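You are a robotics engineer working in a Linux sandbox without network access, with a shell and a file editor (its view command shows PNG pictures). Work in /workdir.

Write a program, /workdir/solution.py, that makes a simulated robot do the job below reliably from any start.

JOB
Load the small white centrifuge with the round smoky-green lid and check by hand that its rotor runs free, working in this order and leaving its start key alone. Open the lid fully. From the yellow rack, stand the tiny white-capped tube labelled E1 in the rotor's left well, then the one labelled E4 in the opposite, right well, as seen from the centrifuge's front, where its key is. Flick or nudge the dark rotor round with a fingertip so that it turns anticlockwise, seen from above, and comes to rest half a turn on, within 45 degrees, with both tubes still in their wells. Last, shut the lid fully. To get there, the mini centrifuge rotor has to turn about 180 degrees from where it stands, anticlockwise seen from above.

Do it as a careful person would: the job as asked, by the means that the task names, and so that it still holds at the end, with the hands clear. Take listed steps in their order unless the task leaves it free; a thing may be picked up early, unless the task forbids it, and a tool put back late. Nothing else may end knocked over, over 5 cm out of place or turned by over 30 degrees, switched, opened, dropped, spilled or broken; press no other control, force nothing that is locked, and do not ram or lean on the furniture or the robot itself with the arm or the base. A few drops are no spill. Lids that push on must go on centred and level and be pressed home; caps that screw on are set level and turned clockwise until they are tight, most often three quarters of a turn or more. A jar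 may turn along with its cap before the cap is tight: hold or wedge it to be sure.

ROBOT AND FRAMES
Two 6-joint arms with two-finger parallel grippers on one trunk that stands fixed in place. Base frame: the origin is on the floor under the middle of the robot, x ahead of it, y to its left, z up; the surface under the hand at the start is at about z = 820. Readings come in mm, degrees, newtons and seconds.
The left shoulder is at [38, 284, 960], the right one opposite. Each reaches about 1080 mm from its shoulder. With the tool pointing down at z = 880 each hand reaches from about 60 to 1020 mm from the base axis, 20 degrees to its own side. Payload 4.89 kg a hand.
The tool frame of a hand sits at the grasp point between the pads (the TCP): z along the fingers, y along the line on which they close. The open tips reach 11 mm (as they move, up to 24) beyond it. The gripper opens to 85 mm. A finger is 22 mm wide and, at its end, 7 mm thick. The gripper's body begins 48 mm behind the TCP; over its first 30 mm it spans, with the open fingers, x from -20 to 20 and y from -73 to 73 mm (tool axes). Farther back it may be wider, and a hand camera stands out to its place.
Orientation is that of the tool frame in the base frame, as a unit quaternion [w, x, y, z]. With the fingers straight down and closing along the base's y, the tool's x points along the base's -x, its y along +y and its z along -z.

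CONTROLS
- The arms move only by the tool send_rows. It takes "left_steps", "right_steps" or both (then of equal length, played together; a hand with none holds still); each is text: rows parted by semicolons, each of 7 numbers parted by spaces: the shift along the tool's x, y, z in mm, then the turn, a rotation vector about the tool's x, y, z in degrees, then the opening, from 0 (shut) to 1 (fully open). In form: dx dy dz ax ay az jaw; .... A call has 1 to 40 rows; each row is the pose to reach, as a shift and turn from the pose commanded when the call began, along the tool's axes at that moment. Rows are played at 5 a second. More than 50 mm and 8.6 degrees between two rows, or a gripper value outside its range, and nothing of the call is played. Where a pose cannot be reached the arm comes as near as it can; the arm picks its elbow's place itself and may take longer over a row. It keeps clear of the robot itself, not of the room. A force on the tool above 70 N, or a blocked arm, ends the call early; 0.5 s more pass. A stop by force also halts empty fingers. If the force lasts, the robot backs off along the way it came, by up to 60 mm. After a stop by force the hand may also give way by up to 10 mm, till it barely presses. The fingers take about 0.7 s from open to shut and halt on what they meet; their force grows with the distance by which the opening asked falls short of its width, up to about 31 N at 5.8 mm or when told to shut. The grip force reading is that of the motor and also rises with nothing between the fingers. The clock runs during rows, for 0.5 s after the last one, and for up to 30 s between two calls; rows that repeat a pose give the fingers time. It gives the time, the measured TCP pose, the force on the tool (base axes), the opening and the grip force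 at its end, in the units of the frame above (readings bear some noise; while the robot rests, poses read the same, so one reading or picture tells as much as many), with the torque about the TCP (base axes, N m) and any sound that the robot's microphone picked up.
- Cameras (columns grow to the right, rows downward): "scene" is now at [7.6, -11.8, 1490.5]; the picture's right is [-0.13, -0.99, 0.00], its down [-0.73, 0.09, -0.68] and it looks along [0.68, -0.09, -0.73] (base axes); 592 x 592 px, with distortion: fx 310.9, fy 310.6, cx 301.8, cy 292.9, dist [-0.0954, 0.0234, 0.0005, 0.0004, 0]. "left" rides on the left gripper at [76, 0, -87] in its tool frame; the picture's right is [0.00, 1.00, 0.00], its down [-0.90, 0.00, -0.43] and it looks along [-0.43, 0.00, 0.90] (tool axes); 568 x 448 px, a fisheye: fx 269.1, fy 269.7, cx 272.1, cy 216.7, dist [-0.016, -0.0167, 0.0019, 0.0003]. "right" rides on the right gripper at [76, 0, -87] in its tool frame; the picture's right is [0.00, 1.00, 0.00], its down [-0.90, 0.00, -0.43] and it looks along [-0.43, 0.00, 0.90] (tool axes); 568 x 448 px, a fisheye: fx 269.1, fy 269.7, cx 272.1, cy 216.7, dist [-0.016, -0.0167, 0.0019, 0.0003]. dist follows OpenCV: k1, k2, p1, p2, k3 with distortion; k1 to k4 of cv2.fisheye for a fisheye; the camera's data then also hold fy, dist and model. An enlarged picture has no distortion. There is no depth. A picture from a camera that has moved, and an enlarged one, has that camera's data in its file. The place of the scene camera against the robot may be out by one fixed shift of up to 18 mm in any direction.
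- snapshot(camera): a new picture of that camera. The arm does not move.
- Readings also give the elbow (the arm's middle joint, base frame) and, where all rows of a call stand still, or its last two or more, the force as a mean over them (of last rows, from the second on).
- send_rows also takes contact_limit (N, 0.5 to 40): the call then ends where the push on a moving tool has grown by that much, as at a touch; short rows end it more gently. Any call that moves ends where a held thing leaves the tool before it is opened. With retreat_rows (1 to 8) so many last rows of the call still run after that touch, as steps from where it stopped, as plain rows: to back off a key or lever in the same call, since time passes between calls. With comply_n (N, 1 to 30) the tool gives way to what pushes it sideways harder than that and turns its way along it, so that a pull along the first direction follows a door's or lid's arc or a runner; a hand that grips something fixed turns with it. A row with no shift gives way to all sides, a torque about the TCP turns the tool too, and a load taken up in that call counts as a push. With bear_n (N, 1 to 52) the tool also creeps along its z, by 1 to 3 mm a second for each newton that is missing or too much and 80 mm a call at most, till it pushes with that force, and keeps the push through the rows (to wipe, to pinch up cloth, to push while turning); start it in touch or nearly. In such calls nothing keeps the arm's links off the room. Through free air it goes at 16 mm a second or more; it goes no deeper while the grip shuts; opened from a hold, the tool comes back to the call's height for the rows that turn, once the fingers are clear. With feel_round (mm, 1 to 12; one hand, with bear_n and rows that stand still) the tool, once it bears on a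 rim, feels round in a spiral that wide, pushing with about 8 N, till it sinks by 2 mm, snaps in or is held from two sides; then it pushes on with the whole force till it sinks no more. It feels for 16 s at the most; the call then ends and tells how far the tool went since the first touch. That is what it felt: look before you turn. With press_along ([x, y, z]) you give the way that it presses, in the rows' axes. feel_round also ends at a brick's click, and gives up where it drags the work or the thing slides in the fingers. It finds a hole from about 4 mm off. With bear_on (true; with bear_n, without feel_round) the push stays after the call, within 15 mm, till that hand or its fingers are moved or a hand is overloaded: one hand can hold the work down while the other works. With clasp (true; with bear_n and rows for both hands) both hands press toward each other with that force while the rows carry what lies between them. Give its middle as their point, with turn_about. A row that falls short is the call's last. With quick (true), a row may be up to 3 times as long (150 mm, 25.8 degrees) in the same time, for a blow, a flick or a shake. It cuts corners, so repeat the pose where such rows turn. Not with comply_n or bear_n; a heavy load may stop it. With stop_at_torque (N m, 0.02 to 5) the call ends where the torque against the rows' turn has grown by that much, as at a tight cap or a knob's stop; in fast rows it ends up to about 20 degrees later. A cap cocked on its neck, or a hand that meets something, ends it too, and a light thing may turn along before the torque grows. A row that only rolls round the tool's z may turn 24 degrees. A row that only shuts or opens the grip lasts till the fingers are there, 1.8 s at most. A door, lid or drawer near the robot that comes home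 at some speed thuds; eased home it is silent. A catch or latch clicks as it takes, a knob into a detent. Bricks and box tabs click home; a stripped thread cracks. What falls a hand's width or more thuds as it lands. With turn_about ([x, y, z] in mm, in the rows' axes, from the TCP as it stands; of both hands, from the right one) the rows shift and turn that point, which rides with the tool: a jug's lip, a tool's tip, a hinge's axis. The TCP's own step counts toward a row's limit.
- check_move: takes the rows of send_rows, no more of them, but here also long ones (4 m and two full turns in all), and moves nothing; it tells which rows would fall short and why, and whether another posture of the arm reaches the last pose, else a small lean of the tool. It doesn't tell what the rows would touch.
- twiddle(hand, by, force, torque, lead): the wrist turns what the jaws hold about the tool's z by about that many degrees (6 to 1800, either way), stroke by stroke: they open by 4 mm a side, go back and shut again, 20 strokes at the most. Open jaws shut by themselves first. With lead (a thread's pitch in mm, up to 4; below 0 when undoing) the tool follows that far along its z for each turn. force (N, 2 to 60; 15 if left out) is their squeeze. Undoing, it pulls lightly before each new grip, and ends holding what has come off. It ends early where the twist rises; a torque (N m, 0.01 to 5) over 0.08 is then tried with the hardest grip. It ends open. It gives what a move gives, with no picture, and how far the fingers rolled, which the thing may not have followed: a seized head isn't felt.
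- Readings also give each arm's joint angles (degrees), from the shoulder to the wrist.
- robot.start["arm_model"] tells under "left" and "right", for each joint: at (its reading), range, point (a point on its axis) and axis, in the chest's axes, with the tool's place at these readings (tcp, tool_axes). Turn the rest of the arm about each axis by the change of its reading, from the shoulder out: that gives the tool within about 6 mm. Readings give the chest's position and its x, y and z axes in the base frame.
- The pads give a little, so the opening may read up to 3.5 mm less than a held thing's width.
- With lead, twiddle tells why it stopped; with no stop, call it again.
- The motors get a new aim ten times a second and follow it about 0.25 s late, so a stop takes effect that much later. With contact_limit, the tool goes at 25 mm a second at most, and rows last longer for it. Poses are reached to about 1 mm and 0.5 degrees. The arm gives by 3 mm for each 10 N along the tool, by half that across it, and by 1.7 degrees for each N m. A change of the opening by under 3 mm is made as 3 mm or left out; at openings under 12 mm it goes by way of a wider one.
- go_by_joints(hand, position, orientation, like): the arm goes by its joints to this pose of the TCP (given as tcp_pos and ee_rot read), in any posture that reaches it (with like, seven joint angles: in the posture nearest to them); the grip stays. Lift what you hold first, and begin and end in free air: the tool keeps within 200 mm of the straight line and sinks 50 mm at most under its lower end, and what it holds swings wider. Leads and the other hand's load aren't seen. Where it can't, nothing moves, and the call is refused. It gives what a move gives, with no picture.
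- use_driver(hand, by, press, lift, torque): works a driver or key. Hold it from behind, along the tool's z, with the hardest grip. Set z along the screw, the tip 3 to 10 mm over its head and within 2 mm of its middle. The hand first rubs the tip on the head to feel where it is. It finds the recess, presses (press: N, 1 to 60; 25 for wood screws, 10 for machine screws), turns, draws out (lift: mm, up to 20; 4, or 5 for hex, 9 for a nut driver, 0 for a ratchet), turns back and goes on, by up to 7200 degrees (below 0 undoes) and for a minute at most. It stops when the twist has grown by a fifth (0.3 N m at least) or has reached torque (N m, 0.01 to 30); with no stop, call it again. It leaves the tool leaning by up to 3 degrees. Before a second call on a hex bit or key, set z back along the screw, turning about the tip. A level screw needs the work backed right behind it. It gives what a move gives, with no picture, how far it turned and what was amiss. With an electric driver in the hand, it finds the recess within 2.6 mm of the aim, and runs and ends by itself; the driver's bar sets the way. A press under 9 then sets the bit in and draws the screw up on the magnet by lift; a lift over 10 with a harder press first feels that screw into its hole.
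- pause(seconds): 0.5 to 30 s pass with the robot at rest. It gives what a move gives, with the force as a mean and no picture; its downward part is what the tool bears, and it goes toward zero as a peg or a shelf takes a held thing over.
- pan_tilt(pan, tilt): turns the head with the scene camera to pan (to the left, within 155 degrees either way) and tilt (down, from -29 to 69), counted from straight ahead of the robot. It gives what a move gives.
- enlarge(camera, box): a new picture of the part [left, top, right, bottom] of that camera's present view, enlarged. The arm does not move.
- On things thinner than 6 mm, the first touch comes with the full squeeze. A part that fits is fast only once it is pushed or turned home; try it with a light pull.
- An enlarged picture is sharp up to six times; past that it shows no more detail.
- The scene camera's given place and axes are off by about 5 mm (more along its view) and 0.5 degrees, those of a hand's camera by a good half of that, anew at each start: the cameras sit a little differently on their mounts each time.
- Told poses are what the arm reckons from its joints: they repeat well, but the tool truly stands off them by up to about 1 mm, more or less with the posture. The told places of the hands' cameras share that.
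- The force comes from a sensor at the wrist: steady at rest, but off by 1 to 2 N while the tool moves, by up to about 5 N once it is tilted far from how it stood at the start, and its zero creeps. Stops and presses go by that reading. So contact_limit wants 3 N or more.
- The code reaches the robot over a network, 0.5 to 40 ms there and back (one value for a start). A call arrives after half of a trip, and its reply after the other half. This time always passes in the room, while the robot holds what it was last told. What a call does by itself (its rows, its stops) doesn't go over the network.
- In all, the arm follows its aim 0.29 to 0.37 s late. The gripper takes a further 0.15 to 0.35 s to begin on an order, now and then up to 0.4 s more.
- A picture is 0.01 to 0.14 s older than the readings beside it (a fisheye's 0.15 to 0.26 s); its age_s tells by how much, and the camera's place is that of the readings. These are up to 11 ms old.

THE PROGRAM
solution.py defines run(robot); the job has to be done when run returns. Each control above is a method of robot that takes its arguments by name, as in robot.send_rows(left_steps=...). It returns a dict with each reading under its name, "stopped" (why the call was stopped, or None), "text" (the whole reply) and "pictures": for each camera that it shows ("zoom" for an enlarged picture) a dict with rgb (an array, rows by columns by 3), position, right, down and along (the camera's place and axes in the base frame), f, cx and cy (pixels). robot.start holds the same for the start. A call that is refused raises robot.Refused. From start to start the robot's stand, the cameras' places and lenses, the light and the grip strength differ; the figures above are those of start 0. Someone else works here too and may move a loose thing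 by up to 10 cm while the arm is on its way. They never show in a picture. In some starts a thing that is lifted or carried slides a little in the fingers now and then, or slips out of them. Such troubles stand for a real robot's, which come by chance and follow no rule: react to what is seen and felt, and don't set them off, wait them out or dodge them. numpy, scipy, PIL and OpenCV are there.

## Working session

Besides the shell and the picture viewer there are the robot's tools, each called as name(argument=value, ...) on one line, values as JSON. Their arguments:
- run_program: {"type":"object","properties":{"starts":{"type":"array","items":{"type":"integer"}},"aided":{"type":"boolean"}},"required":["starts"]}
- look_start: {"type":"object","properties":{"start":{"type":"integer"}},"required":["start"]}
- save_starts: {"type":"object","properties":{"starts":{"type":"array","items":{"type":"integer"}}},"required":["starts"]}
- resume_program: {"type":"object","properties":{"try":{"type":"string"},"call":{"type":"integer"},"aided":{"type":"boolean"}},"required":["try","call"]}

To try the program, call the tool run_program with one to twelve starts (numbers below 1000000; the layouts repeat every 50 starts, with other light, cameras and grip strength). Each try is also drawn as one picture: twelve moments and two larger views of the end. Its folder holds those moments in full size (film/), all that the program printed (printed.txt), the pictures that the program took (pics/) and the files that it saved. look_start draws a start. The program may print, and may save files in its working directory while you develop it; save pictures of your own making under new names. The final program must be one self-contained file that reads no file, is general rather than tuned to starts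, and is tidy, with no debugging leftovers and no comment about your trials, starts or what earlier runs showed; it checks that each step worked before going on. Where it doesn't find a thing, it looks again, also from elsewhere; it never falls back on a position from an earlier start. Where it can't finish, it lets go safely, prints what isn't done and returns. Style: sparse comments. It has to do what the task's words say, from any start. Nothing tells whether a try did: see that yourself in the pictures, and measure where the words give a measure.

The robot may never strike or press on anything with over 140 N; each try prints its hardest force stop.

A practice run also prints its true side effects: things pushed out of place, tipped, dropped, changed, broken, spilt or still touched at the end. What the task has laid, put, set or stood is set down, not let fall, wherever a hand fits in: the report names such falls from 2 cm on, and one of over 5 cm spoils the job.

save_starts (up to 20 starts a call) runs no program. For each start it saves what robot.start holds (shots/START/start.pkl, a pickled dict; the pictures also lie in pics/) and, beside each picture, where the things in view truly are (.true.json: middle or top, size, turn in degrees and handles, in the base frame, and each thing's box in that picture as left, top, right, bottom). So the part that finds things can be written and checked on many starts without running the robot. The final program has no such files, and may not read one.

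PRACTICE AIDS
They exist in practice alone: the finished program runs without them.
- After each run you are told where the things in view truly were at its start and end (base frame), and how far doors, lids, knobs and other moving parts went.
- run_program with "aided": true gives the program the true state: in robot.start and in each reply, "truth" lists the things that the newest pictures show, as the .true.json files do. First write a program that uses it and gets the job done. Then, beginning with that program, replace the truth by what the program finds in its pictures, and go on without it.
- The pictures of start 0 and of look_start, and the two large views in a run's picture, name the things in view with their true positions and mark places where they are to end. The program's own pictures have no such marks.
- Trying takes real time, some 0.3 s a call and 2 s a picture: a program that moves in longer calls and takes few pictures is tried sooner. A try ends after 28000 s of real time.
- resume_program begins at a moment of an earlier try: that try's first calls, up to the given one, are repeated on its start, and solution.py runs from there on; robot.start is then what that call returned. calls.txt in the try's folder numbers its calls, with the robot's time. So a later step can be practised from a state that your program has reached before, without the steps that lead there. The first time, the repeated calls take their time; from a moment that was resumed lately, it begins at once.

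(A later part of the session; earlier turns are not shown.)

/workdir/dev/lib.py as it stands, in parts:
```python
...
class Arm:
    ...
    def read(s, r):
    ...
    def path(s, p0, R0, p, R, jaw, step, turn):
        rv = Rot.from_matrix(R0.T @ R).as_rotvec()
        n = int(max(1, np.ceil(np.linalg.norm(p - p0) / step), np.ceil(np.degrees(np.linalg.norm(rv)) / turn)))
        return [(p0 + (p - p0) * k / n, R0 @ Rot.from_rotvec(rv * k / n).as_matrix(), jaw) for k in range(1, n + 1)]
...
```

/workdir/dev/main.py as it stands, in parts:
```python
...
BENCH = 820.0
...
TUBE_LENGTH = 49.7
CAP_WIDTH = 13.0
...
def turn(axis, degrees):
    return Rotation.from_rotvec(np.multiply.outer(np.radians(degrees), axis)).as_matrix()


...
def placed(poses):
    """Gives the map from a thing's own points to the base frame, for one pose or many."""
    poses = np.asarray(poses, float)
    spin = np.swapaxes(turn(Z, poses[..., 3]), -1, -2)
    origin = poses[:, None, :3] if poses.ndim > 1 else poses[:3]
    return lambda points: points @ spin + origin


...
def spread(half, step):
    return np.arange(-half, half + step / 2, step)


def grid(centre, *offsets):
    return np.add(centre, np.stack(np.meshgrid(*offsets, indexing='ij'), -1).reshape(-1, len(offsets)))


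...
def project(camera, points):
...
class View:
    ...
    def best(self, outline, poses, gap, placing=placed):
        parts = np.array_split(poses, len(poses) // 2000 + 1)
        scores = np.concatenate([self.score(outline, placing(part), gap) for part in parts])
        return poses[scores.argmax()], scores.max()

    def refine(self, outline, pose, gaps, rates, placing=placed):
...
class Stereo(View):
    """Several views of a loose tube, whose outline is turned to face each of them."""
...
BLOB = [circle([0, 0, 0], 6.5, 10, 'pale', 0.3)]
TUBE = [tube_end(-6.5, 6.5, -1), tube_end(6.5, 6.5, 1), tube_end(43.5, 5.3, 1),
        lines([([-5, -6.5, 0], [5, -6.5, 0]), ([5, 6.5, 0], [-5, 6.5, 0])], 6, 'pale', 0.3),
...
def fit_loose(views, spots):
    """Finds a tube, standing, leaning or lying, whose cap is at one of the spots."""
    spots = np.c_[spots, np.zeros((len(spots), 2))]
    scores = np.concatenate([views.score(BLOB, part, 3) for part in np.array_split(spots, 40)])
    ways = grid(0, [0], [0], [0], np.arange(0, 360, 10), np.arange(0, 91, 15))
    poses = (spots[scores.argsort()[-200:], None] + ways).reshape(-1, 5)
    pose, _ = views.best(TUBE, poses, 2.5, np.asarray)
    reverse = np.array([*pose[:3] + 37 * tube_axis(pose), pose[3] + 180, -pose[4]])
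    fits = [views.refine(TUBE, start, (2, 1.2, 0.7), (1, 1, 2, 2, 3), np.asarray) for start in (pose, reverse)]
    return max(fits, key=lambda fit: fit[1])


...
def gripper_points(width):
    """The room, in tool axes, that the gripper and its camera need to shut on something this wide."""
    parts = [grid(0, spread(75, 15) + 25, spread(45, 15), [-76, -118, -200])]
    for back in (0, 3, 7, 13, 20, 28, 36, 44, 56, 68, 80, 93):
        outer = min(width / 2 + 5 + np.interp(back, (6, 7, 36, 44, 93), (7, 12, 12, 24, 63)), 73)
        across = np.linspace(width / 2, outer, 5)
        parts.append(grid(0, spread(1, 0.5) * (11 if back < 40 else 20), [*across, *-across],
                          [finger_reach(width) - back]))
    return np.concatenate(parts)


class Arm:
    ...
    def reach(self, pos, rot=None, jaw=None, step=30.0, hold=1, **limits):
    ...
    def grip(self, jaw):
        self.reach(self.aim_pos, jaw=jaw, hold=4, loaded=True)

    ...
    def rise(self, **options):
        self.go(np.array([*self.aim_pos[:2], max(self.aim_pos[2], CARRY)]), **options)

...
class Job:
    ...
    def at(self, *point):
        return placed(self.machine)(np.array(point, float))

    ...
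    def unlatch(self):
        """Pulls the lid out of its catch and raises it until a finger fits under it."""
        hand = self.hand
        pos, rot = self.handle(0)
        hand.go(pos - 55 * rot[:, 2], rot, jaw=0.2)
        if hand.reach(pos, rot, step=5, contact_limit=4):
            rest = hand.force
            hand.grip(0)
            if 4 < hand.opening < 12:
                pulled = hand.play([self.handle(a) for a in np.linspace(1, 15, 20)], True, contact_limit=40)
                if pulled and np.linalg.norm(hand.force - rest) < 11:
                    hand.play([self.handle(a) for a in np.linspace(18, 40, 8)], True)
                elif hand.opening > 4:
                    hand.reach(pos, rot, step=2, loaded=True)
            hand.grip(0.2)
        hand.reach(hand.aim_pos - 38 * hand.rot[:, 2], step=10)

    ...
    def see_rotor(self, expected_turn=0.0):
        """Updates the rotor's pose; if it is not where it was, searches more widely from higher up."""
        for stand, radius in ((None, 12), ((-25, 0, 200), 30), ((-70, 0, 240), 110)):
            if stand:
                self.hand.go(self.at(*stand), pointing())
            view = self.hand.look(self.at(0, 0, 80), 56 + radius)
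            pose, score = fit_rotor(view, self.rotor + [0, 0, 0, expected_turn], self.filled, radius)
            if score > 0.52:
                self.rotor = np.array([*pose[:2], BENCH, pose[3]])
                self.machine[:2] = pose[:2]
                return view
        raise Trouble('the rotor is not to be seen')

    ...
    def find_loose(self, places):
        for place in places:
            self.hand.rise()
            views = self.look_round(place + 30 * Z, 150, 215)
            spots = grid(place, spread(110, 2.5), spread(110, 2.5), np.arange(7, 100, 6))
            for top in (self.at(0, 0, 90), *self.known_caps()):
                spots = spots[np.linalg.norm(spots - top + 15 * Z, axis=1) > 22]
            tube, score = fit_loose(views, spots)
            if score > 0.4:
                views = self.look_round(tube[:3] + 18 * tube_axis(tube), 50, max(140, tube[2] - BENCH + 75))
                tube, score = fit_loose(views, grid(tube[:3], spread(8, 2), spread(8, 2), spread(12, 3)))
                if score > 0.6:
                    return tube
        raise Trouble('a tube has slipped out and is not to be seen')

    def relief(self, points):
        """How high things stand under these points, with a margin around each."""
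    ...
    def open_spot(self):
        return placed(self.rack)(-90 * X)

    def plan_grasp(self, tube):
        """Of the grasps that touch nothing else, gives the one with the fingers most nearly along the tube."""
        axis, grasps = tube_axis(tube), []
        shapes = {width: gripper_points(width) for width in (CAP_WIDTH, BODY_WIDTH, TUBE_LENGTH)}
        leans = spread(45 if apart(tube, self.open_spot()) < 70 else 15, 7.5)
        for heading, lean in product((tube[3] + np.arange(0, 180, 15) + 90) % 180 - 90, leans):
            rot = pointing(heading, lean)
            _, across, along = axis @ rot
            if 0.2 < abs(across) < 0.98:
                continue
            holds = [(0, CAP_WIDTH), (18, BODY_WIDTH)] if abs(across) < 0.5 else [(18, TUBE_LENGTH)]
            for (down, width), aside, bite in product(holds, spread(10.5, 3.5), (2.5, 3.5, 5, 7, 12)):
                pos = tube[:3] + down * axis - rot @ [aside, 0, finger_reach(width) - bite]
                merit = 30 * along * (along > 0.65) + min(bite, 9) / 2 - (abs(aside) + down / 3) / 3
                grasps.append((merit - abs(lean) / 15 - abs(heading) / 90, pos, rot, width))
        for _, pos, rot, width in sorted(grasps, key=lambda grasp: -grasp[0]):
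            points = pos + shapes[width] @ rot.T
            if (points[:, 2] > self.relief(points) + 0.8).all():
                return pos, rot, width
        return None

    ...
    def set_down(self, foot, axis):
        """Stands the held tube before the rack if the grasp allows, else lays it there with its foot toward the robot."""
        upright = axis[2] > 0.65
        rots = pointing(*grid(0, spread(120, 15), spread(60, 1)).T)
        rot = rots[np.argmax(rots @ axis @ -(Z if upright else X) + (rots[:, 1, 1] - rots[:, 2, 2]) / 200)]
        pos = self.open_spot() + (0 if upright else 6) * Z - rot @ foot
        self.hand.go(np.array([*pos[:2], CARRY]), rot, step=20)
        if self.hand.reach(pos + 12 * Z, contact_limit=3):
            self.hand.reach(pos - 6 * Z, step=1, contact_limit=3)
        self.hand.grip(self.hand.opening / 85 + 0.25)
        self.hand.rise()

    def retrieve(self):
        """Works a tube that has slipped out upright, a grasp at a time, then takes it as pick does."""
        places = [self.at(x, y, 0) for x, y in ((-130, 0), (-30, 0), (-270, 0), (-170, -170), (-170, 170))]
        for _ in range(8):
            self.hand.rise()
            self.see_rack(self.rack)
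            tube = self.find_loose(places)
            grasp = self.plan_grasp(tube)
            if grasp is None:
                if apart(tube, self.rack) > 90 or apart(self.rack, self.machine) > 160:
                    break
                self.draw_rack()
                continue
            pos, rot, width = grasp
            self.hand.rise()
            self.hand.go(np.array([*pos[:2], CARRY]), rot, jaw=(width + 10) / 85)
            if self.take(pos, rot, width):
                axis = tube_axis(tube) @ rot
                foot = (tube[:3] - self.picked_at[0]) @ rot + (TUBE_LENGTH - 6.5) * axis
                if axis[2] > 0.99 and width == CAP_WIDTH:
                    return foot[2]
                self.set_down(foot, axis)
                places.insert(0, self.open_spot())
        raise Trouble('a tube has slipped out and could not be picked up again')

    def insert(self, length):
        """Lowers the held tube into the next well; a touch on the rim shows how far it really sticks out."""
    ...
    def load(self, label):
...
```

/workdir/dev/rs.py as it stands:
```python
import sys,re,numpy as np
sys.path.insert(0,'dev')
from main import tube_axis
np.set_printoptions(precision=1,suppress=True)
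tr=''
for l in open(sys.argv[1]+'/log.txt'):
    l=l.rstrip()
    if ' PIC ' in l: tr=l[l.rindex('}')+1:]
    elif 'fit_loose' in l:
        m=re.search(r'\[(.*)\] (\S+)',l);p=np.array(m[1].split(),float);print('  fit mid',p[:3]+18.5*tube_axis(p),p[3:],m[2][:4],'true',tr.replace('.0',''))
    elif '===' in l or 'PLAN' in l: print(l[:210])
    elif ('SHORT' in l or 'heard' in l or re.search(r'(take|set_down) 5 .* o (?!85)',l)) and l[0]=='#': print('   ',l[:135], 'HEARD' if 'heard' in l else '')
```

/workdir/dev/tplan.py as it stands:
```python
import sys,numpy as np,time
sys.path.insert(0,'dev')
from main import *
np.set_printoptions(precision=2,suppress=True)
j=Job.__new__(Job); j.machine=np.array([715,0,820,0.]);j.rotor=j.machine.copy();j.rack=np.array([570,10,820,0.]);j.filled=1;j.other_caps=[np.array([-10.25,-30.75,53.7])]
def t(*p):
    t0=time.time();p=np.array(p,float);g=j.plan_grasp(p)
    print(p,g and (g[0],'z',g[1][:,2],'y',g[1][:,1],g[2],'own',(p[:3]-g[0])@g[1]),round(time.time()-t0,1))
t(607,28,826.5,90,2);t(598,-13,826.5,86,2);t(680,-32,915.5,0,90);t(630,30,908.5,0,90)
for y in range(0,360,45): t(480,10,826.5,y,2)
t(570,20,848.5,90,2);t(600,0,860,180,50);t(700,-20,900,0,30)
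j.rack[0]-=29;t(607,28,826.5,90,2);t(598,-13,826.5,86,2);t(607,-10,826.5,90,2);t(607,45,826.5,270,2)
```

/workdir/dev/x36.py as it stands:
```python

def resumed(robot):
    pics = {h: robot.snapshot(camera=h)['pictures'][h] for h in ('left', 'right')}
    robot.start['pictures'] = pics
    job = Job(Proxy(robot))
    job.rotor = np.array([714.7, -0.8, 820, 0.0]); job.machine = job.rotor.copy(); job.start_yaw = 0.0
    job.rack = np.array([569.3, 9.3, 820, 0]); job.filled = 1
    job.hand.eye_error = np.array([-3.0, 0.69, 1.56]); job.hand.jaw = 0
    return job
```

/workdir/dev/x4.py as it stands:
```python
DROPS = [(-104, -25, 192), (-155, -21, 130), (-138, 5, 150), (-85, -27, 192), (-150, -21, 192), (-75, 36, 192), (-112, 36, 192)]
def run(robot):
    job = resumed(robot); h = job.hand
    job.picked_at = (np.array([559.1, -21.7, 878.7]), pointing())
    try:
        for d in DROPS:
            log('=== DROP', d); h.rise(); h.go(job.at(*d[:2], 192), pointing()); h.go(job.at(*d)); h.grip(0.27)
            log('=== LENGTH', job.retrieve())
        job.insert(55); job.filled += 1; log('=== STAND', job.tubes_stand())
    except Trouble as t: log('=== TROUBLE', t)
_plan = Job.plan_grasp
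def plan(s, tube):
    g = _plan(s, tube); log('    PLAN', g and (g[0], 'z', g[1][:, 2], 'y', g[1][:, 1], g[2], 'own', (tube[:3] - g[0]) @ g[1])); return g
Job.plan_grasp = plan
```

View /workdir/m.png

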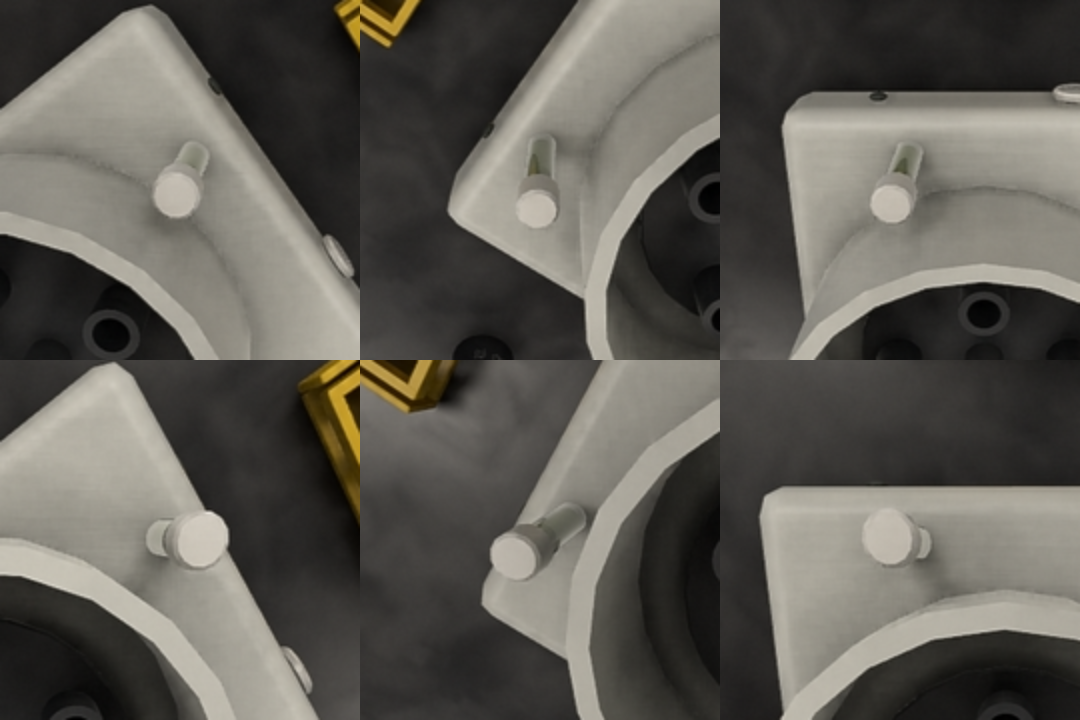

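```bash
cd /workdir && python - <<'E'
s=open('dev/main.py').read()
def rep(a,b,n=1):
    global s
    assert s.count(a)==n,(s.count(a),a)
    s=s.replace(a,b)
rep('''    return max(fits, key=lambda fit: fit[1])
''','''    pose, score = max(fits, key=lambda fit: fit[1])
    on_ledge = spots[abs(spots[:, 2] - BENCH - 89) < 3] + [0, 0, 0, 0, 90]
    if score < 0.6 and len(on_ledge):
        # Against the white machine, only the top of the cap stands out.
        top, _ = views.best(CAP_TOP, on_ledge, 1.8, np.asarray)
        top, top_score = views.refine(CAP_TOP, top, (1.2, 0.7), (1, 1, 1, 0, 0), np.asarray)
        if top_score > 0.75:
            return top, top_score
    return pose, score
''')
rep('''TUBE = [tube_end''','''AROUND = turn(X, np.arange(0, 360, 15)) @ Z
CAP_TOP = [(6.2 * AROUND - 6.5 * X, AROUND, 'light', 0.08)]
TUBE = [tube_end''')
rep('''min(bite, 9) / 2 - (abs(aside) + down / 3) / 3''','''min(bite, 11 - abs(aside)) + bite / 20 - down / 9''')
rep('''                if score > 0.6:
                    return tube
''','''                if score > 0.6:
                    tube[2] = max(tube[2], BENCH + CAP_WIDTH / 2)
                    return tube
''')
open('dev/main.py','w').write(s)
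E
cat > dev/tly3.py <<'E'
import sys,glob,pickle,numpy as np,time,cv2
sys.path.insert(0,'dev')
from main import *
np.set_printoptions(precision=1,suppress=True)
fs=[f for f in sorted(glob.glob('runs/026_start36/p*.pkl')) if int(f[-7:-4])>288]
V=[]
for f in fs:
    d=pickle.load(open(f,'rb')); V.append(View(d['pic'],d['R']@d['off']))
for k,c in ((0,[585,0]),(3,[685,0]),(9,[445,0]),(12,[545,-170]),(15,[545,170])):
    S=Stereo(V[k:k+3]);spots=grid([*c,820],spread(110,2.5),spread(110,2.5),np.arange(7,100,6))
    for top in ([715,0,910],[715,34,921.7]): spots=spots[np.linalg.norm(spots-top+15*Z,axis=1)>22]
    print(fit_loose(S,spots))
    for ex in (0,1):
      sp=np.c_[spots,np.zeros((len(spots),2))];sp=sp[abs(sp[:,2]-909)<3]+[0,0,0,0,90]
      if ex: sp=sp[np.hypot(sp[:,0]-630,sp[:,1]+28)>15]
      print('    ',S.refine(CAP_TOP,S.best(CAP_TOP,sp,1.8,np.asarray)[0],(1.2,.7),(1,1,1,0,0),np.asarray))
E
python dev/tly3.py; python dev/tplan.py | cut -c1-200 | sed -n '3,6p;13,19p' | sed 's/array//g; s/  */ /g'
```

```text
(array([629.1, -28.7, 908.2,   0. ,  90. ]), np.float32(0.95742416))
     (array([629.1, -28.7, 908.2,   0. ,  90. ]), np.float32(0.95742416))
     (array([654.5, -23.3, 911.5,   0. ,  90. ]), np.float32(0.46505406))
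(array([628.8, -28.6, 906.9,   0. ,  90. ]), np.float32(0.9255507))
     (array([628.8, -28.6, 906.9,   0. ,  90. ]), np.float32(0.9255507))
     (array([647.5,  -4.9, 912.4,   0. ,  90. ]), np.float32(0.59168667))
(array([534.2, -11.2, 866.5, 317.7,  59.4]), np.float32(0.23612435))
     (array([438.1, -97. , 911.9,   0. ,  90. ]), np.float32(0.39719096))
     (array([438.1, -97. , 911.9,   0. ,  90. ]), np.float32(0.39719096))
(array([602.3, -44.2, 901.5, 251.5, -42.7]), np.float32(0.35768345))
     (array([542.6, -73.7, 915.5,   0. ,  90. ]), np.float32(0.54552))
     (array([542.6, -73.7, 915.5,   0. ,  90. ]), np.float32(0.54552))
(array([601.9, 203.6, 879.4,  52.7,  57.6]), np.float32(0.43221354))
     (array([585. , 270.7, 906.6,   0. ,  90. ]), np.float32(0.65681607))
     (array([585. , 270.7, 906.6,   0. ,  90. ]), np.float32(0.65681607))
[680. -32. 915.5 0. 90. ] (([683.03, -30.25, 927.38]), 'z', ([ 0., 0., -1.]), 'y', ([-0.5 , 0.87, 0. ]), 13.0, 'own', ([ 3.5 , -0. , 11.88])) 0.0
[630. 30. 908.5 0. 90. ] (([630. , 30. , 920.38]), 'z', ([ 0., 0., -1.]), 'y', ([0., 1., 0.]), 13.0, 'own', ([ 0. , 0. , 11.88])) 0.0
[480. 10. 826.5 0. 2. ] (([470.54, 10. , 845.86]), 'z', ([ 0.71, 0. , -0.71]), 'y', ([0., 1., 0.]), 13.0, 'own', ([ 7. , 0. , 20.38])) 0.0
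[480. 10. 826.5 45. 2. ] (([473.31, 3.31, 845.86]), 'z', ([ 0.5 , 0.5 , -0.71]), 'y', ([-0.71, 0.71, 0. ]), 13.0, 'own', ([ 7. , 0. , 20.38])) 0.0
[570. 20. 848.5 90. 2. ] (([570. , 23.5 , 867.38]), 'z', ([ 0., 0., -1.]), 'y', ([1., 0., 0.]), 13.0, 'own', ([-3.5 , -0. , 18.88])) 0.0
[600. 0. 860. 180. 50.] (([599.69, 0. , 872.38]), 'z', ([-0.26, 0. , -0.97]), 'y', ([0., 1., 0.]), 13.0, 'own', ([-3.5 , 0. , 11.88])) 0.0
[700. -20. 900. 0. 30.] (([693. , -20. , 918.88]), 'z', ([ 0., 0., -1.]), 'y', ([0., 1., 0.]), 13.0, 'own', ([-7. , 0. , 18.88])) 0.0
[607. 28. 826.5 90. 2. ] (([597.7 , 45.99, 842.9 ]), 'z', ([ 0.13, 0. , -0.99]), 'y', ([0., 1., 0.]), 49.7, 'own', ([ -7.08, -17.99, 17.48])) 0.1
[598. -13. 826.5 86. 2. ] (([589.97, 5.59, 842.9 ]), 'z', ([ 0.13, -0.01, -0.99]), 'y', ([0.07, 1. , 0. ]), 49.7, 'own', ([ -7.08, -17.99, 17.48])) 0.1
[607. -10. 826.5 90. 2. ] None 0.1
[607. 45. 826.5 270. 2. ] (([597.7 , 27.01, 842.9 ]), 'z', ([ 0.13, 0. , -0.99]), 'y', ([0., 1., 0.]), 49.7, 'own', ([-7.08, 17.99, 17.48])) 0.1
```

```bash
cd /workdir && python - <<'E'
s=open('dev/main.py').read()
def rep(a,b,n=1):
    global s
    assert s.count(a)==n,(s.count(a),a)
    s=s.replace(a,b)
rep("+ bite / 20 - down / 9","+ (bite - abs(aside) - 2 * down) / 20")
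rep("(2.5, 3.5, 5, 7, 12)","(1.5, 2.5, 3.5, 5, 7, 12)")
rep('''            for top in (self.at(0, 0, 90),''','''            spots = spots[spots[:, 2] < self.relief(spots) + TUBE_LENGTH]
            for top in (self.at(0, 0, 90),''')
open('dev/main.py','w').write(s)
E
python dev/tplan.py | cut -c1-200 | sed -n '13p;18p' | sed 's/array//g; s/  */ /g'
sed -i 's/^DROPS = .*/DROPS = [(-85, -27, 192), (-150, -21, 192), (-155, -21, 100), (-112, 36, 192), (-120, -22, 192), (-95, 36, 192), (-75, 36, 192), (-20, -33, 192)]/' dev/x4.py
cat dev/main.py dev/dbg.py dev/x36.py dev/x4.py > solution.py
sed -i "s/(take|set_down) 5 .\* o (?!85)/(XXX)/" dev/rs.py
cat > dev/rs.sh <<'E'
python dev/rs.py $1 | sed 's/(\[71[4-6], 3[3-5], 897\], [0-9]), //; s/array//g; s/  */ /g' | grep -v "set_down \(19\|20\) .*the f" | cut -c1-170
E
```

```text
[570. 20. 848.5 90. 2. ] (([570. , 20. , 867.38]), 'z', ([ 0., 0., -1.]), 'y', ([1., 0., 0.]), 13.0, 'own', ([ 0. , 0. , 18.88])) 0.0
[607. -10. 826.5 90. 2. ] (([594.1 , 7.99, 843.44]), 'z', ([ 0.13, 0. , -0.99]), 'y', ([0., 1., 0.]), 49.7, 'own', ([-10.58, -17.99, 18.48])) 0.2
```

resume_program(try="019_start36", call=79, aided=true)

```text
start 36: the program ran to its end; ended at 575 s after 230 calls; force stops 1, the hardest at 70 N; side effects: none; picture: runs/027_start36/film.png
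truly, at the start (base frame, mm): mini centrifuge lid middle [711.0, 0.0, 935.0], turned to -0.0 degrees (shut 0.0, open 100.0); micro tube middle [560.0, 41.0, 849.0], turned -84.0 degrees; micro tube middle [560.0, -21.0, 849.0], turned -104.0 degrees; sample tube middle [566.0, 221.0, 879.0], turned -92.0 degrees; sample tube middle [566.0, 192.0, 879.0], turned -100.0 degrees; sample tube middle [566.0, 250.0, 879.0], turned -75.0 degrees; sample tube middle [566.0, 279.0, 879.0], turned -74.0 degrees; sample tube middle [595.0, 279.0, 879.0], turned -102.0 degrees; sample tube middle [566.0, 308.0, 879.0], turned -115.0 degrees; sample tube middle [595.0, 308.0, 879.0], turned -101.0 degrees; block heater power switch middle [644.0, 186.0, 866.0], turned to -7.0 degrees (shut -7.0, open 7.0); block heater setpoint dial middle [641.0, 242.0, 862.0], turned to 0.0 degrees (shut 0.0, open 270.0); tube rack middle [580.0, 250.0, 847.0], turned -90.0 degrees; lab bottle middle [899.0, 240.0, 1206.0], turned -89.0 degrees; lab bottle middle [900.0, 141.0, 1206.0], turned -71.0 degrees; lab bottle middle [908.0, 346.0, 1223.0], turned -104.0 degrees
truly, at the end (base frame, mm): mini centrifuge lid middle [810.0, 0.0, 1012.0], turned to 100.0 degrees (shut 0.0, open 100.0); micro tube middle [715.0, 34.0, 897.0], turned -83.0 degrees; mini centrifuge left well top [715.0, 34.0, 872.0], turned -90.0 degrees; micro tube middle [505.0, 11.0, 826.0], turned 92.0 degrees; mini centrifuge right well top [715.0, -34.0, 872.0], turned -90.0 degrees; mini centrifuge rotor middle [715.0, 0.0, 876.0], turned to -0.0 degrees (shut 0.0, open 360.0); micro tube rack middle [576.0, 10.0, 831.0], turned -90.0 degrees; mini centrifuge start key middle [613.0, 35.0, 847.0], slid to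 -0.0 (shut 0.0, open 2.0); sample tube middle [566.0, 192.0, 879.0], turned -100.0 degrees; mini centrifuge middle [708.0, 0.0, 874.0], turned -90.0 degrees; sample tube middle [566.0, 221.0, 879.0], turned -92.0 degrees; block heater power switch middle [644.0, 186.0, 866.0], turned to -7.0 degrees (shut -7.0, open 7.0); sample tube middle [566.0, 250.0, 879.0], turned -75.0 degrees; test weight middle [680.0, -150.0, 843.0], turned 180.0 degrees; tube rack middle [580.0, 250.0, 847.0], turned -90.0 degrees; sample tube middle [566.0, 279.0, 879.0], turned -74.0 degrees
truly, parts that move: mini centrifuge lid turns from 0 (shut) to 100 (open) degrees: -0 at the start, -0 to 100 on the way, 100 at the end; block heater power switch turns from -7 (shut) to 7 (open) degrees: -7 at the start, -7 to -7 on the way, -7 at the end; block heater setpoint dial turns from 0 (shut) to 270 (open) degrees: 0 at the start, 0 to 0 on the way, 0 at the end; mini centrifuge rotor turns from 0 (shut) to 360 (open) degrees: -0 at the start, -0 to -0 on the way, -0 at the end; mini centrifuge start key slides from 0 (shut) to 2 (open) mm: -0 at the start, -0 to -0 on the way, -0 at the end; lab timer add key slides from 0 (shut) to 2 (open) mm: -0 at the start, -0 to -0 on the way, -0 at the end; middle island cupboard left drawer slides from 0 (shut) to 390 (open) mm: 0 at the start, 0 to 0 on the way, 0 at the end
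```

```bash
cd /workdir && sh dev/rs.sh runs/027_start36
```

```text
=== DROP (-85, -27, 192)
 #4 l 5 to [ 629.8 -27.6 1012. ] err [0.1 0.1 0.1] f [-0.3 -0.2 0.3] o 23.2 t 153.1 heard: thud HEARD
 fit mid [621.6 67.7 842.2] [54.2 86.7] 0.38 true [([651, -170, 826], 88)]
 fit mid [722.2 -5.1 886.8] [333.4 62.9] 0.45 true [([651, -170, 826], 88)]
 fit mid [724.6 -4.2 887.8] [342.8 55.2] 0.50 true [([651, -170, 826], 88)]
 fit mid [573.4 39.5 833.5] [177.1 -61.8] 0.28 true [([651, -170, 826], 88)]
 fit mid [ 649.2 -170.7 828. ] [285.5 8.6] 0.80 true [([651, -170, 826], 88)]
 fit mid [ 649.8 -170.3 825.9] [283.2 2.3] 0.89 true [([651, -170, 826], 88)]
 PLAN (([ 649.64, -169.85, 841.53]), 'z', ([ 0., 0., -1.]), 'y', ([-0.23, 0.97, 0. ]), 49.7, 'own', ([-0. , 17.99, 14.89]))
 fit mid [505.4 10.6 826.9] [179.5 3.3] 0.79 true [([505, 11, 826], 88)]
 fit mid [504.4 10.6 826.4] [179.7 -1.8] 0.81 true [([505, 11, 826], 88)]
 PLAN (([514.35, 10.54, 846.46]), 'z', ([-0.71, 0. , -0.71]), 'y', ([0.01, 1. , 0. ]), 10.6, 'own', ([-20.12, 0. , 8.11]))
 #81 l take 7 to [514.4 10.5 846.5] err [ 0.5 -0.3 3.6] f [-0.3 -0.3 -0.7] o 20.8 t 302.2 SHORT stopped in row 7 (left hand): the forc 
 fit mid [505.2 10.4 826.5] [179.5 2.8] 0.79 true [([505, 11, 826], 88)]
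 fit mid [504.5 10.4 825.2] [179.6 -1.2] 0.79 true [([505, 11, 826], 88)]
 PLAN (([514.49, 10.35, 846.28]), 'z', ([-0.71, 0.01, -0.71]), 'y', ([0.01, 1. , 0. ]), 10.6, 'own', ([-20. , -0. , 7.98]))
 #105 l take 7 to [514.5 10.3 846.3] err [0.5 0.2 7. ] f [-0.4 -0.2 -0.9] o 20.0 t 346.9 SHORT stopped in row 7 (left hand): the force 
 fit mid [505.1 10.7 827.6] [179.4 3.9] 0.79 true [([505, 11, 826], 88)]
 fit mid [504.3 10.5 826. ] [179.7 -2.4] 0.80 true [([505, 11, 826], 88)]
 PLAN (([513.19, 10.43, 845.59]), 'z', ([-0.71, 0. , -0.71]), 'y', ([0.01, 1. , 0. ]), 10.6, 'own', ([-20.25, -0. , 6.74]))
 #129 l take 7 to [513.2 10.4 845.6] err [ 0.5 -0.5 5.9] f [-0.8 -0.2 -0.9] o 21.1 t 391.4 SHORT stopped in row 7 (left hand): the for 
 fit mid [505.1 10.5 826.9] [179.4 3.1] 0.79 true [([505, 11, 826], 88)]
 fit mid [505.4 10.4 825.4] [179.6 4.2] 0.80 true [([505, 11, 826], 88)]
 PLAN (([516.07, 10.28, 845.56]), 'z', ([-0.71, 0.01, -0.71]), 'y', ([0.01, 1. , 0. ]), 10.6, 'own', ([-18.76, -0. , 7.8 ]))
 #153 l take 7 to [516.1 10.3 845.6] err [ 0.6 -0.2 9. ] f [-0.5 0.1 -0.6] o 20.3 t 435.8 SHORT stopped in row 6 (left hand): the for 
 fit mid [505.2 10.6 826.4] [179.5 1.8] 0.78 true [([505, 11, 826], 88)]
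 fit mid [504.5 10.7 826.2] [179.7 -2. ] 0.81 true [([505, 11, 826], 88)]
 PLAN (([514.48, 10.62, 846.53]), 'z', ([-0.71, 0. , -0.71]), 'y', ([0.01, 1. , 0. ]), 10.6, 'own', ([-20.17, 0. , 8.15]))
 #177 l take 7 to [514.5 10.6 846.5] err [ 0.2 -0.3 5.4] f [-0.9 -0.2 -1.1] o 20.8 t 480.5 SHORT stopped in row 7 (left hand): the for 
 fit mid [505.2 10.5 826.9] [179.2 3. ] 0.79 true [([505, 11, 826], 88)]
 fit mid [504.4 10.4 826.1] [179.7 -1.9] 0.80 true [([505, 11, 826], 88)]
 PLAN (([514.36, 10.31, 846.49]), 'z', ([-0.71, 0. , -0.71]), 'y', ([0.01, 1. , 0. ]), 10.6, 'own', ([-20.14, 0. , 8.13]))
 #201 l take 7 to [514.4 10.3 846.5] err [-0.2 -0.1 4. ] f [-0.9 -0.1 -0.9] o 21.1 t 524.8 SHORT stopped in row 7 (left hand): the for 
 fit mid [505.3 10.4 827.3] [179.5 3.8] 0.79 true [([505, 11, 826], 88)]
 fit mid [504.4 10.3 825.4] [179.5 -1.7] 0.81 true [([505, 11, 826], 88)]
 PLAN (([514.41, 10.21, 846.43]), 'z', ([-0.71, 0.01, -0.71]), 'y', ([0.01, 1. , 0. ]), 10.6, 'own', ([-20.1 , -0. , 8.09]))
 #225 l take 7 to [514.4 10.2 846.4] err [-0. -0.1 3.3] f [-0.6 -0.2 -0.9] o 20.8 t 569.2 SHORT stopped in row 7 (left hand): the for 
=== TROUBLE a tube has slipped out and could not be picked up again
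```

```bash
cd /workdir && sed -n '/^#5[3-9] /,/^#62 /p' runs/027_start36/log.txt | grep -v PIC | cut -c1-250 | head -14; grep -E "^#(7[7-9]|8[0-3]) " runs/027_start36/log.txt | grep -v PIC| cut -c1-290; grep -n -i "70" runs/027_start36/log.txt | grep SHORT | cut -c1-250; grep fit_rack runs/027_start36/log.txt | head -4
```

```text
#53 l take 5 to [ 649.6 -169.8  841.8] err [-0.1  0.1  0.4] f [-0.2  0.3  0.5] o 51.2 t 238.7  
#54 l take 6 to [ 649.6 -169.8  868.8] err [-0.2  0.4  0. ] f [ 0.  -0.1 -0.3] o 51.2 t 240.5  
#55 l take 9 to [ 649.5 -169.6 1012. ] err [ 0.3 -0.1  0.1] f [-0.6  0.2 -0.4] o 51.2 t 243.0  
#56 l set_down 16 to [ 504.9    9.7 1012. ] err [ 0.9 -0.2  0.2] f [-0.1 -0.4  0.1] o 51.2 t 246.8  
#57 l set_down 7 to [504.9   9.7 855.3] err [0.3 0.5 0.5] f [-0.1 -0.3 -0.3] o 51.2 t 253.9  
#58 l set_down 20 to [504.9   9.7 837.3] err [0.2 0.4 5. ] f [0.3 0.3 0.7] o 51.2 t 257.9 SHORT stopped in row 17 (left hand): the force on the tool changed by as much as was asked; the commanded pose now l
#59 l set_down 5 to [505.1  10.1 842.3] err [ 0.   0.  -0.1] f [0.1 0.2 0.6] o 72.8 t 260.0  
#60 l set_down 7 to [ 505.1   10.1 1012. ] err [-0.2  0.1  0. ] f [-0.1  0.  -0.2] o 72.8 t 262.1  
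#61 l retrieve 2 to [ 505.    10.1 1012. ] err [-0.1 -0.  -0.2] f [0.1 0.2 0. ] o 72.8 t 263.1  
#62 l see_rack 14 to [ 569.6    9.4 1012. ] err [-0.  -0.2 -0.1] f [0.2 0.3 0. ] o 85.1 t 266.6  
#78 l retrieve 3 to [ 535.8   10.8 1012. ] err [-0.3  0.2 -0.4] f [-0.5 -0.2  0.1] o 85.1 t 291.4  
#79 l retrieve 8 to [ 514.4   10.5 1012. ] err [-0.5 -0.   0.1] f [-0.3 -0.2 -0.4] o 20.8 t 293.7  
#80 l take 6 to [514.4  10.5 873.5] err [-0.2  0.2  0.3] f [-0.7 -0.2 -0.5] o 20.8 t 300.1  
#81 l take 7 to [514.4  10.5 846.5] err [ 0.5 -0.3  3.6] f [-0.3 -0.3 -0.7] o 20.8 t 302.2 SHORT stopped in row 7 (left hand): the force on the tool changed by as much as was asked; the commanded pose now li
#82 l take 5 to [514.9  10.2 850.1] err [-0.2  0.   0.1] f [-0.1 -0.2 -0.3] o 20.8 t 303.9  
#83 l take 6 to [514.9  10.2 877.1] err [ 0.   0.1 -0.1] f [-0.4  0.  -1.1] o 20.8 t 305.7  
262:#225 l take 7 to [514.4  10.2 846.4] err [-0.  -0.1  3.3] f [-0.6 -0.2 -0.9] o 20.8 t 569.2 SHORT stopped in row 7 (left hand): the force on the tool passed its limit at 70 N (the readings are from after the  stops so far: 1, the hardest at 70 N
    fit_rack [569.55   9.4  820.    -0.15] 0.9111922
    fit_rack [575.45   9.6  820.     0.15] 0.9118736
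    fit_rack [575.55   9.5  820.     0.15] 0.9140255
    fit_rack [575.55   9.7  820.     0.15] 0.91057575
```

```bash
cd /workdir && python - <<'E'
s=open('dev/main.py').read()
def rep(a,b,n=1):
    global s
    assert s.count(a)==n,(s.count(a),a)
    s=s.replace(a,b)
rep("grid(0, spread(75, 15) + 25, spread(45, 15), [-76, -118, -200])","grid(0, spread(80, 16) + 22, spread(45, 15), np.arange(-76, -200, -14))")
rep("hand.reach(pos, rot, step=5, contact_limit=4):\n            hand.grip(0)\n        held","hand.reach(pos, rot, step=3, contact_limit=4):\n            hand.grip(0)\n        held")
rep("placed(self.rack)(-90 * X)","placed(self.rack)(-80 * X)")
rep("def plan_grasp(self, tube):","def plan_grasp(self, tube, failed):")
rep("            if 0.2 < abs(across) < 0.98:\n","            if 0.2 < abs(across) < 0.98 or any(np.trace(rot.T @ other) > 2.9 for other in failed):\n")
rep("lays it there with its foot toward the robot.","lays it there with its foot toward the rack.")
rep("grid(0, spread(120, 15), spread(60, 1))","grid(0, spread(90, 15), spread(60, 1))")
rep("rots @ axis @ -(Z if upright else X) + (rots[:, 1, 1] - rots[:, 2, 2]) / 200","rots @ axis @ (-Z if upright else X) + rots[:, :, 2] @ [0.0005, 0, -0.01]")
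rep("            if score > 0.4:\n                views = self.look_round","            if score > 0.52:\n                views = self.look_round")
rep('''        for _ in range(8):
            self.hand.rise()''','''        failed = []
        for _ in range(8):
            self.hand.rise()''')
rep("self.plan_grasp(tube)","self.plan_grasp(tube, failed)")
rep('''                places.insert(0, self.open_spot())
''','''                places.insert(0, self.open_spot())
            else:
                failed.append(rot)
''')
open('dev/main.py','w').write(s)
E
sed -i 's/j.plan_grasp(p)/j.plan_grasp(p,[])/' dev/tplan.py; sed -i 's/def plan(s, tube)/def plan(s, tube, f)/; s/_plan(s, tube)/_plan(s, tube, f)/' dev/x4.py
python dev/tplan.py | cut -c1-200 | sed 's/array//g; s/  */ /g'
cat dev/main.py dev/dbg.py dev/x36.py dev/x4.py > solution.py
python - <<'E'
import sys,pickle,glob,numpy as np
sys.path.insert(0,'dev')
from main import *
d=pickle.load(open(sorted(glob.glob('runs/019_start36/p*.pkl'))[0],'rb'));v=View(d['pic'])
xs=np.arange(200,420,6.);print(np.c_[xs,[d['pic']['rgb'][int(w),int(u)] for u,w in zip(*project(v.camera,np.c_[xs,xs*0+60,xs*0+820]))]].astype(int).tolist())
E
```

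```text
[607. 28. 826.5 90. 2. ] None 0.2
[598. -13. 826.5 86. 2. ] None 0.2
[680. -32. 915.5 0. 90. ] (([683.03, -30.25, 927.38]), 'z', ([ 0., 0., -1.]), 'y', ([-0.5 , 0.87, 0. ]), 13.0, 'own', ([ 3.5 , -0. , 11.88])) 0.1
[630. 30. 908.5 0. 90. ] (([630. , 30. , 920.38]), 'z', ([ 0., 0., -1.]), 'y', ([0., 1., 0.]), 13.0, 'own', ([ 0. , 0. , 11.88])) 0.0
[480. 10. 826.5 0. 2. ] (([470.54, 10. , 845.86]), 'z', ([ 0.71, 0. , -0.71]), 'y', ([0., 1., 0.]), 13.0, 'own', ([ 7. , 0. , 20.38])) 0.0
[480. 10. 826.5 45. 2. ] (([473.31, 3.31, 845.86]), 'z', ([ 0.5 , 0.5 , -0.71]), 'y', ([-0.71, 0.71, 0. ]), 13.0, 'own', ([ 7. , 0. , 20.38])) 0.0
[480. 10. 826.5 90. 2. ] (([480. , 0.54, 845.86]), 'z', ([-0. , 0.71, -0.71]), 'y', ([1., 0., 0.]), 13.0, 'own', ([-7. , 0. , 20.38])) 0.0
[480. 10. 826.5 135. 2. ] (([486.69, 3.31, 845.86]), 'z', ([-0.5 , 0.5 , -0.71]), 'y', ([0.71, 0.71, 0. ]), 13.0, 'own', ([-7. , 0. , 20.38])) 0.0
[480. 10. 826.5 180. 2. ] (([480. , 10. , 845.38]), 'z', ([ 0., 0., -1.]), 'y', ([0., 1., 0.]), 13.0, 'own', ([ 0. , 0. , 18.88])) 0.1
[480. 10. 826.5 225. 2. ] (([486.69, 16.69, 845.86]), 'z', ([-0.5 , -0.5 , -0.71]), 'y', ([-0.71, 0.71, 0. ]), 13.0, 'own', ([-7. , -0. , 20.38])) 0.0
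[480. 10. 826.5 270. 2. ] (([480. , 19.46, 845.86]), 'z', ([ 0. , -0.71, -0.71]), 'y', ([1., 0., 0.]), 13.0, 'own', ([ 7. , -0. , 20.38])) 0.0
[480. 10. 826.5 315. 2. ] (([473.31, 16.69, 845.86]), 'z', ([ 0.5 , -0.5 , -0.71]), 'y', ([0.71, 0.71, 0. ]), 13.0, 'own', ([ 7. , -0. , 20.38])) 0.0
[570. 20. 848.5 90. 2. ] (([570. , 20. , 867.38]), 'z', ([ 0., 0., -1.]), 'y', ([1., 0., 0.]), 13.0, 'own', ([ 0. , 0. , 18.88])) 0.0
[600. 0. 860. 180. 50.] (([599.69, 0. , 872.38]), 'z', ([-0.26, 0. , -0.97]), 'y', ([0., 1., 0.]), 13.0, 'own', ([-3.5 , 0. , 11.88])) 0.0
[700. -20. 900. 0. 30.] (([693. , -20. , 918.88]), 'z', ([ 0., 0., -1.]), 'y', ([0., 1., 0.]), 13.0, 'own', ([-7. , 0. , 18.88])) 0.1
[607. 28. 826.5 90. 2. ] None 0.2
[598. -13. 826.5 86. 2. ] (([589.97, 5.59, 842.9 ]), 'z', ([ 0.13, -0.01, -0.99]), 'y', ([0.07, 1. , 0. ]), 49.7, 'own', ([ -7.08, -17.99, 17.48])) 0.1
[607. -10. 826.5 90. 2. ] (([594.1 , 7.99, 843.44]), 'z', ([ 0.13, 0. , -0.99]), 'y', ([0., 1., 0.]), 49.7, 'own', ([-10.58, -17.99, 18.48])) 0.2
[607. 45. 826.5 270. 2. ] None 0.2
[[200, 21, 46, 93], [206, 22, 46, 96], [212, 21, 46, 97], [218, 25, 52, 102], [224, 19, 48, 97], [230, 28, 61, 118], [236, 20, 50, 105], [242, 24, 50, 105], [248, 20, 49, 100], [254, 17, 45, 97], [260, 17, 48, 101], [266, 25, 45, 84], [272, 22, 26, 27], [278, 60, 59, 59], [284, 41, 42, 43], [290, 43, 46, 46], [296, 44, 45, 45], [302, 40, 39, 41], [308, 39, 38, 40], [314, 36, 38, 39], [320, 34, 34, 37], [326, 35, 36, 36], [332, 35, 35, 37], [338, 36, 34, 37], [344, 43, 38, 42], [350, 37, 37, 37], [356, 39, 40, 40], [362, 42, 41, 41], [368, 43, 43, 44], [374, 42, 42, 43], [380, 39, 39, 39], [386, 42, 40, 41], [392, 42, 42, 43], [398, 43, 41, 42], [404, 41, 42, 43], [410, 43, 42, 43], [416, 41, 39, 41]]
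```

```bash
cd /workdir && sed -i 's/spread(80, 16) + 22/spread(77, 14) + 25/' dev/main.py && python dev/tplan.py | cut -c1-200 | sed 's/array//g; s/  */ /g' | sed -n '9p;16,19p'; cat dev/main.py dev/dbg.py dev/x36.py dev/x4.py > solution.py
```

```text
[480. 10. 826.5 180. 2. ] (([490.17, 10. , 846.57]), 'z', ([-0.71, 0. , -0.71]), 'y', ([0., 1., 0.]), 13.0, 'own', ([-7. , 0. , 21.38])) 0.0
[607. 28. 826.5 90. 2. ] (([597.7 , 45.99, 842.9 ]), 'z', ([ 0.13, 0. , -0.99]), 'y', ([0., 1., 0.]), 49.7, 'own', ([ -7.08, -17.99, 17.48])) 0.1
[598. -13. 826.5 86. 2. ] (([589.97, 5.59, 842.9 ]), 'z', ([ 0.13, -0.01, -0.99]), 'y', ([0.07, 1. , 0. ]), 49.7, 'own', ([ -7.08, -17.99, 17.48])) 0.1
[607. -10. 826.5 90. 2. ] (([594.1 , 7.99, 843.44]), 'z', ([ 0.13, 0. , -0.99]), 'y', ([0., 1., 0.]), 49.7, 'own', ([-10.58, -17.99, 18.48])) 0.2
[607. 45. 826.5 270. 2. ] (([597.7 , 27.01, 842.9 ]), 'z', ([ 0.13, 0. , -0.99]), 'y', ([0., 1., 0.]), 49.7, 'own', ([-7.08, 17.99, 17.48])) 0.1
```

resume_program(try="019_start36", call=79, aided=true)

```text
start 36: the program ran to its end; ended at 631 s after 254 calls; force stops 0; side effects: none; picture: runs/028_start36/film.png
truly, at the start (base frame, mm): mini centrifuge lid middle [711.0, 0.0, 935.0], turned to -0.0 degrees (shut 0.0, open 100.0); micro tube middle [560.0, 41.0, 849.0], turned -84.0 degrees; micro tube middle [560.0, -21.0, 849.0], turned -104.0 degrees; sample tube middle [566.0, 221.0, 879.0], turned -92.0 degrees; sample tube middle [566.0, 192.0, 879.0], turned -100.0 degrees; sample tube middle [566.0, 250.0, 879.0], turned -75.0 degrees; sample tube middle [566.0, 279.0, 879.0], turned -74.0 degrees; sample tube middle [595.0, 279.0, 879.0], turned -102.0 degrees; sample tube middle [566.0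, 308.0, 879.0], turned -115.0 degrees; sample tube middle [595.0, 308.0, 879.0], turned -101.0 degrees; block heater power switch middle [644.0, 186.0, 866.0], turned to -7.0 degrees (shut -7.0, open 7.0); block heater setpoint dial middle [641.0, 242.0, 862.0], turned to 0.0 degrees (shut 0.0, open 270.0); tube rack middle [580.0, 250.0, 847.0], turned -90.0 degrees; lab bottle middle [899.0, 240.0, 1206.0], turned -89.0 degrees; lab bottle middle [900.0, 141.0, 1206.0], turned -71.0 degrees; lab bottle middle [908.0, 346.0, 1223.0], turned -104.0 degrees
truly, at the end (base frame, mm): mini centrifuge lid middle [810.0, 0.0, 1012.0], turned to 100.0 degrees (shut 0.0, open 100.0); micro tube middle [715.0, 34.0, 897.0], turned -83.0 degrees; mini centrifuge left well top [715.0, 34.0, 872.0], turned -90.0 degrees; micro tube middle [491.0, 3.0, 849.0], turned -105.0 degrees; mini centrifuge right well top [715.0, -34.0, 872.0], turned -90.0 degrees; mini centrifuge rotor middle [715.0, 0.0, 876.0], turned to -0.0 degrees (shut 0.0, open 360.0); micro tube rack middle [566.0, 6.0, 831.0], turned -92.0 degrees; mini centrifuge start key middle [613.0, 35.0, 847.0], slid to -0.0 (shut 0.0, open 2.0); sample tube middle [566.0, 192.0, 879.0], turned -100.0 degrees; sample tube middle [566.0, 221.0, 879.0], turned -92.0 degrees; mini centrifuge middle [708.0, 0.0, 874.0], turned -90.0 degrees; block heater power switch middle [644.0, 186.0, 866.0], turned to -7.0 degrees (shut -7.0, open 7.0); sample tube middle [566.0, 250.0, 879.0], turned -75.0 degrees; test weight middle [682.0, -151.0, 843.0], turned -179.0 degrees; tube rack middle [580.0, 250.0, 847.0], turned -90.0 degrees; sample tube middle [566.0, 279.0, 879.0], turned -74.0 degrees
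truly, parts that move: mini centrifuge lid turns from 0 (shut) to 100 (open) degrees: -0 at the start, -0 to 100 on the way, 100 at the end; block heater power switch turns from -7 (shut) to 7 (open) degrees: -7 at the start, -7 to -7 on the way, -7 at the end; block heater setpoint dial turns from 0 (shut) to 270 (open) degrees: 0 at the start, 0 to 0 on the way, 0 at the end; mini centrifuge rotor turns from 0 (shut) to 360 (open) degrees: -0 at the start, -0 to -0 on the way, -0 at the end; mini centrifuge start key slides from 0 (shut) to 2 (open) mm: -0 at the start, -0 to -0 on the way, -0 at the end; lab timer add key slides from 0 (shut) to 2 (open) mm: -0 at the start, -0 to -0 on the way, -0 at the end; middle island cupboard left drawer slides from 0 (shut) to 390 (open) mm: 0 at the start, 0 to 0 on the way, 0 at the end
```

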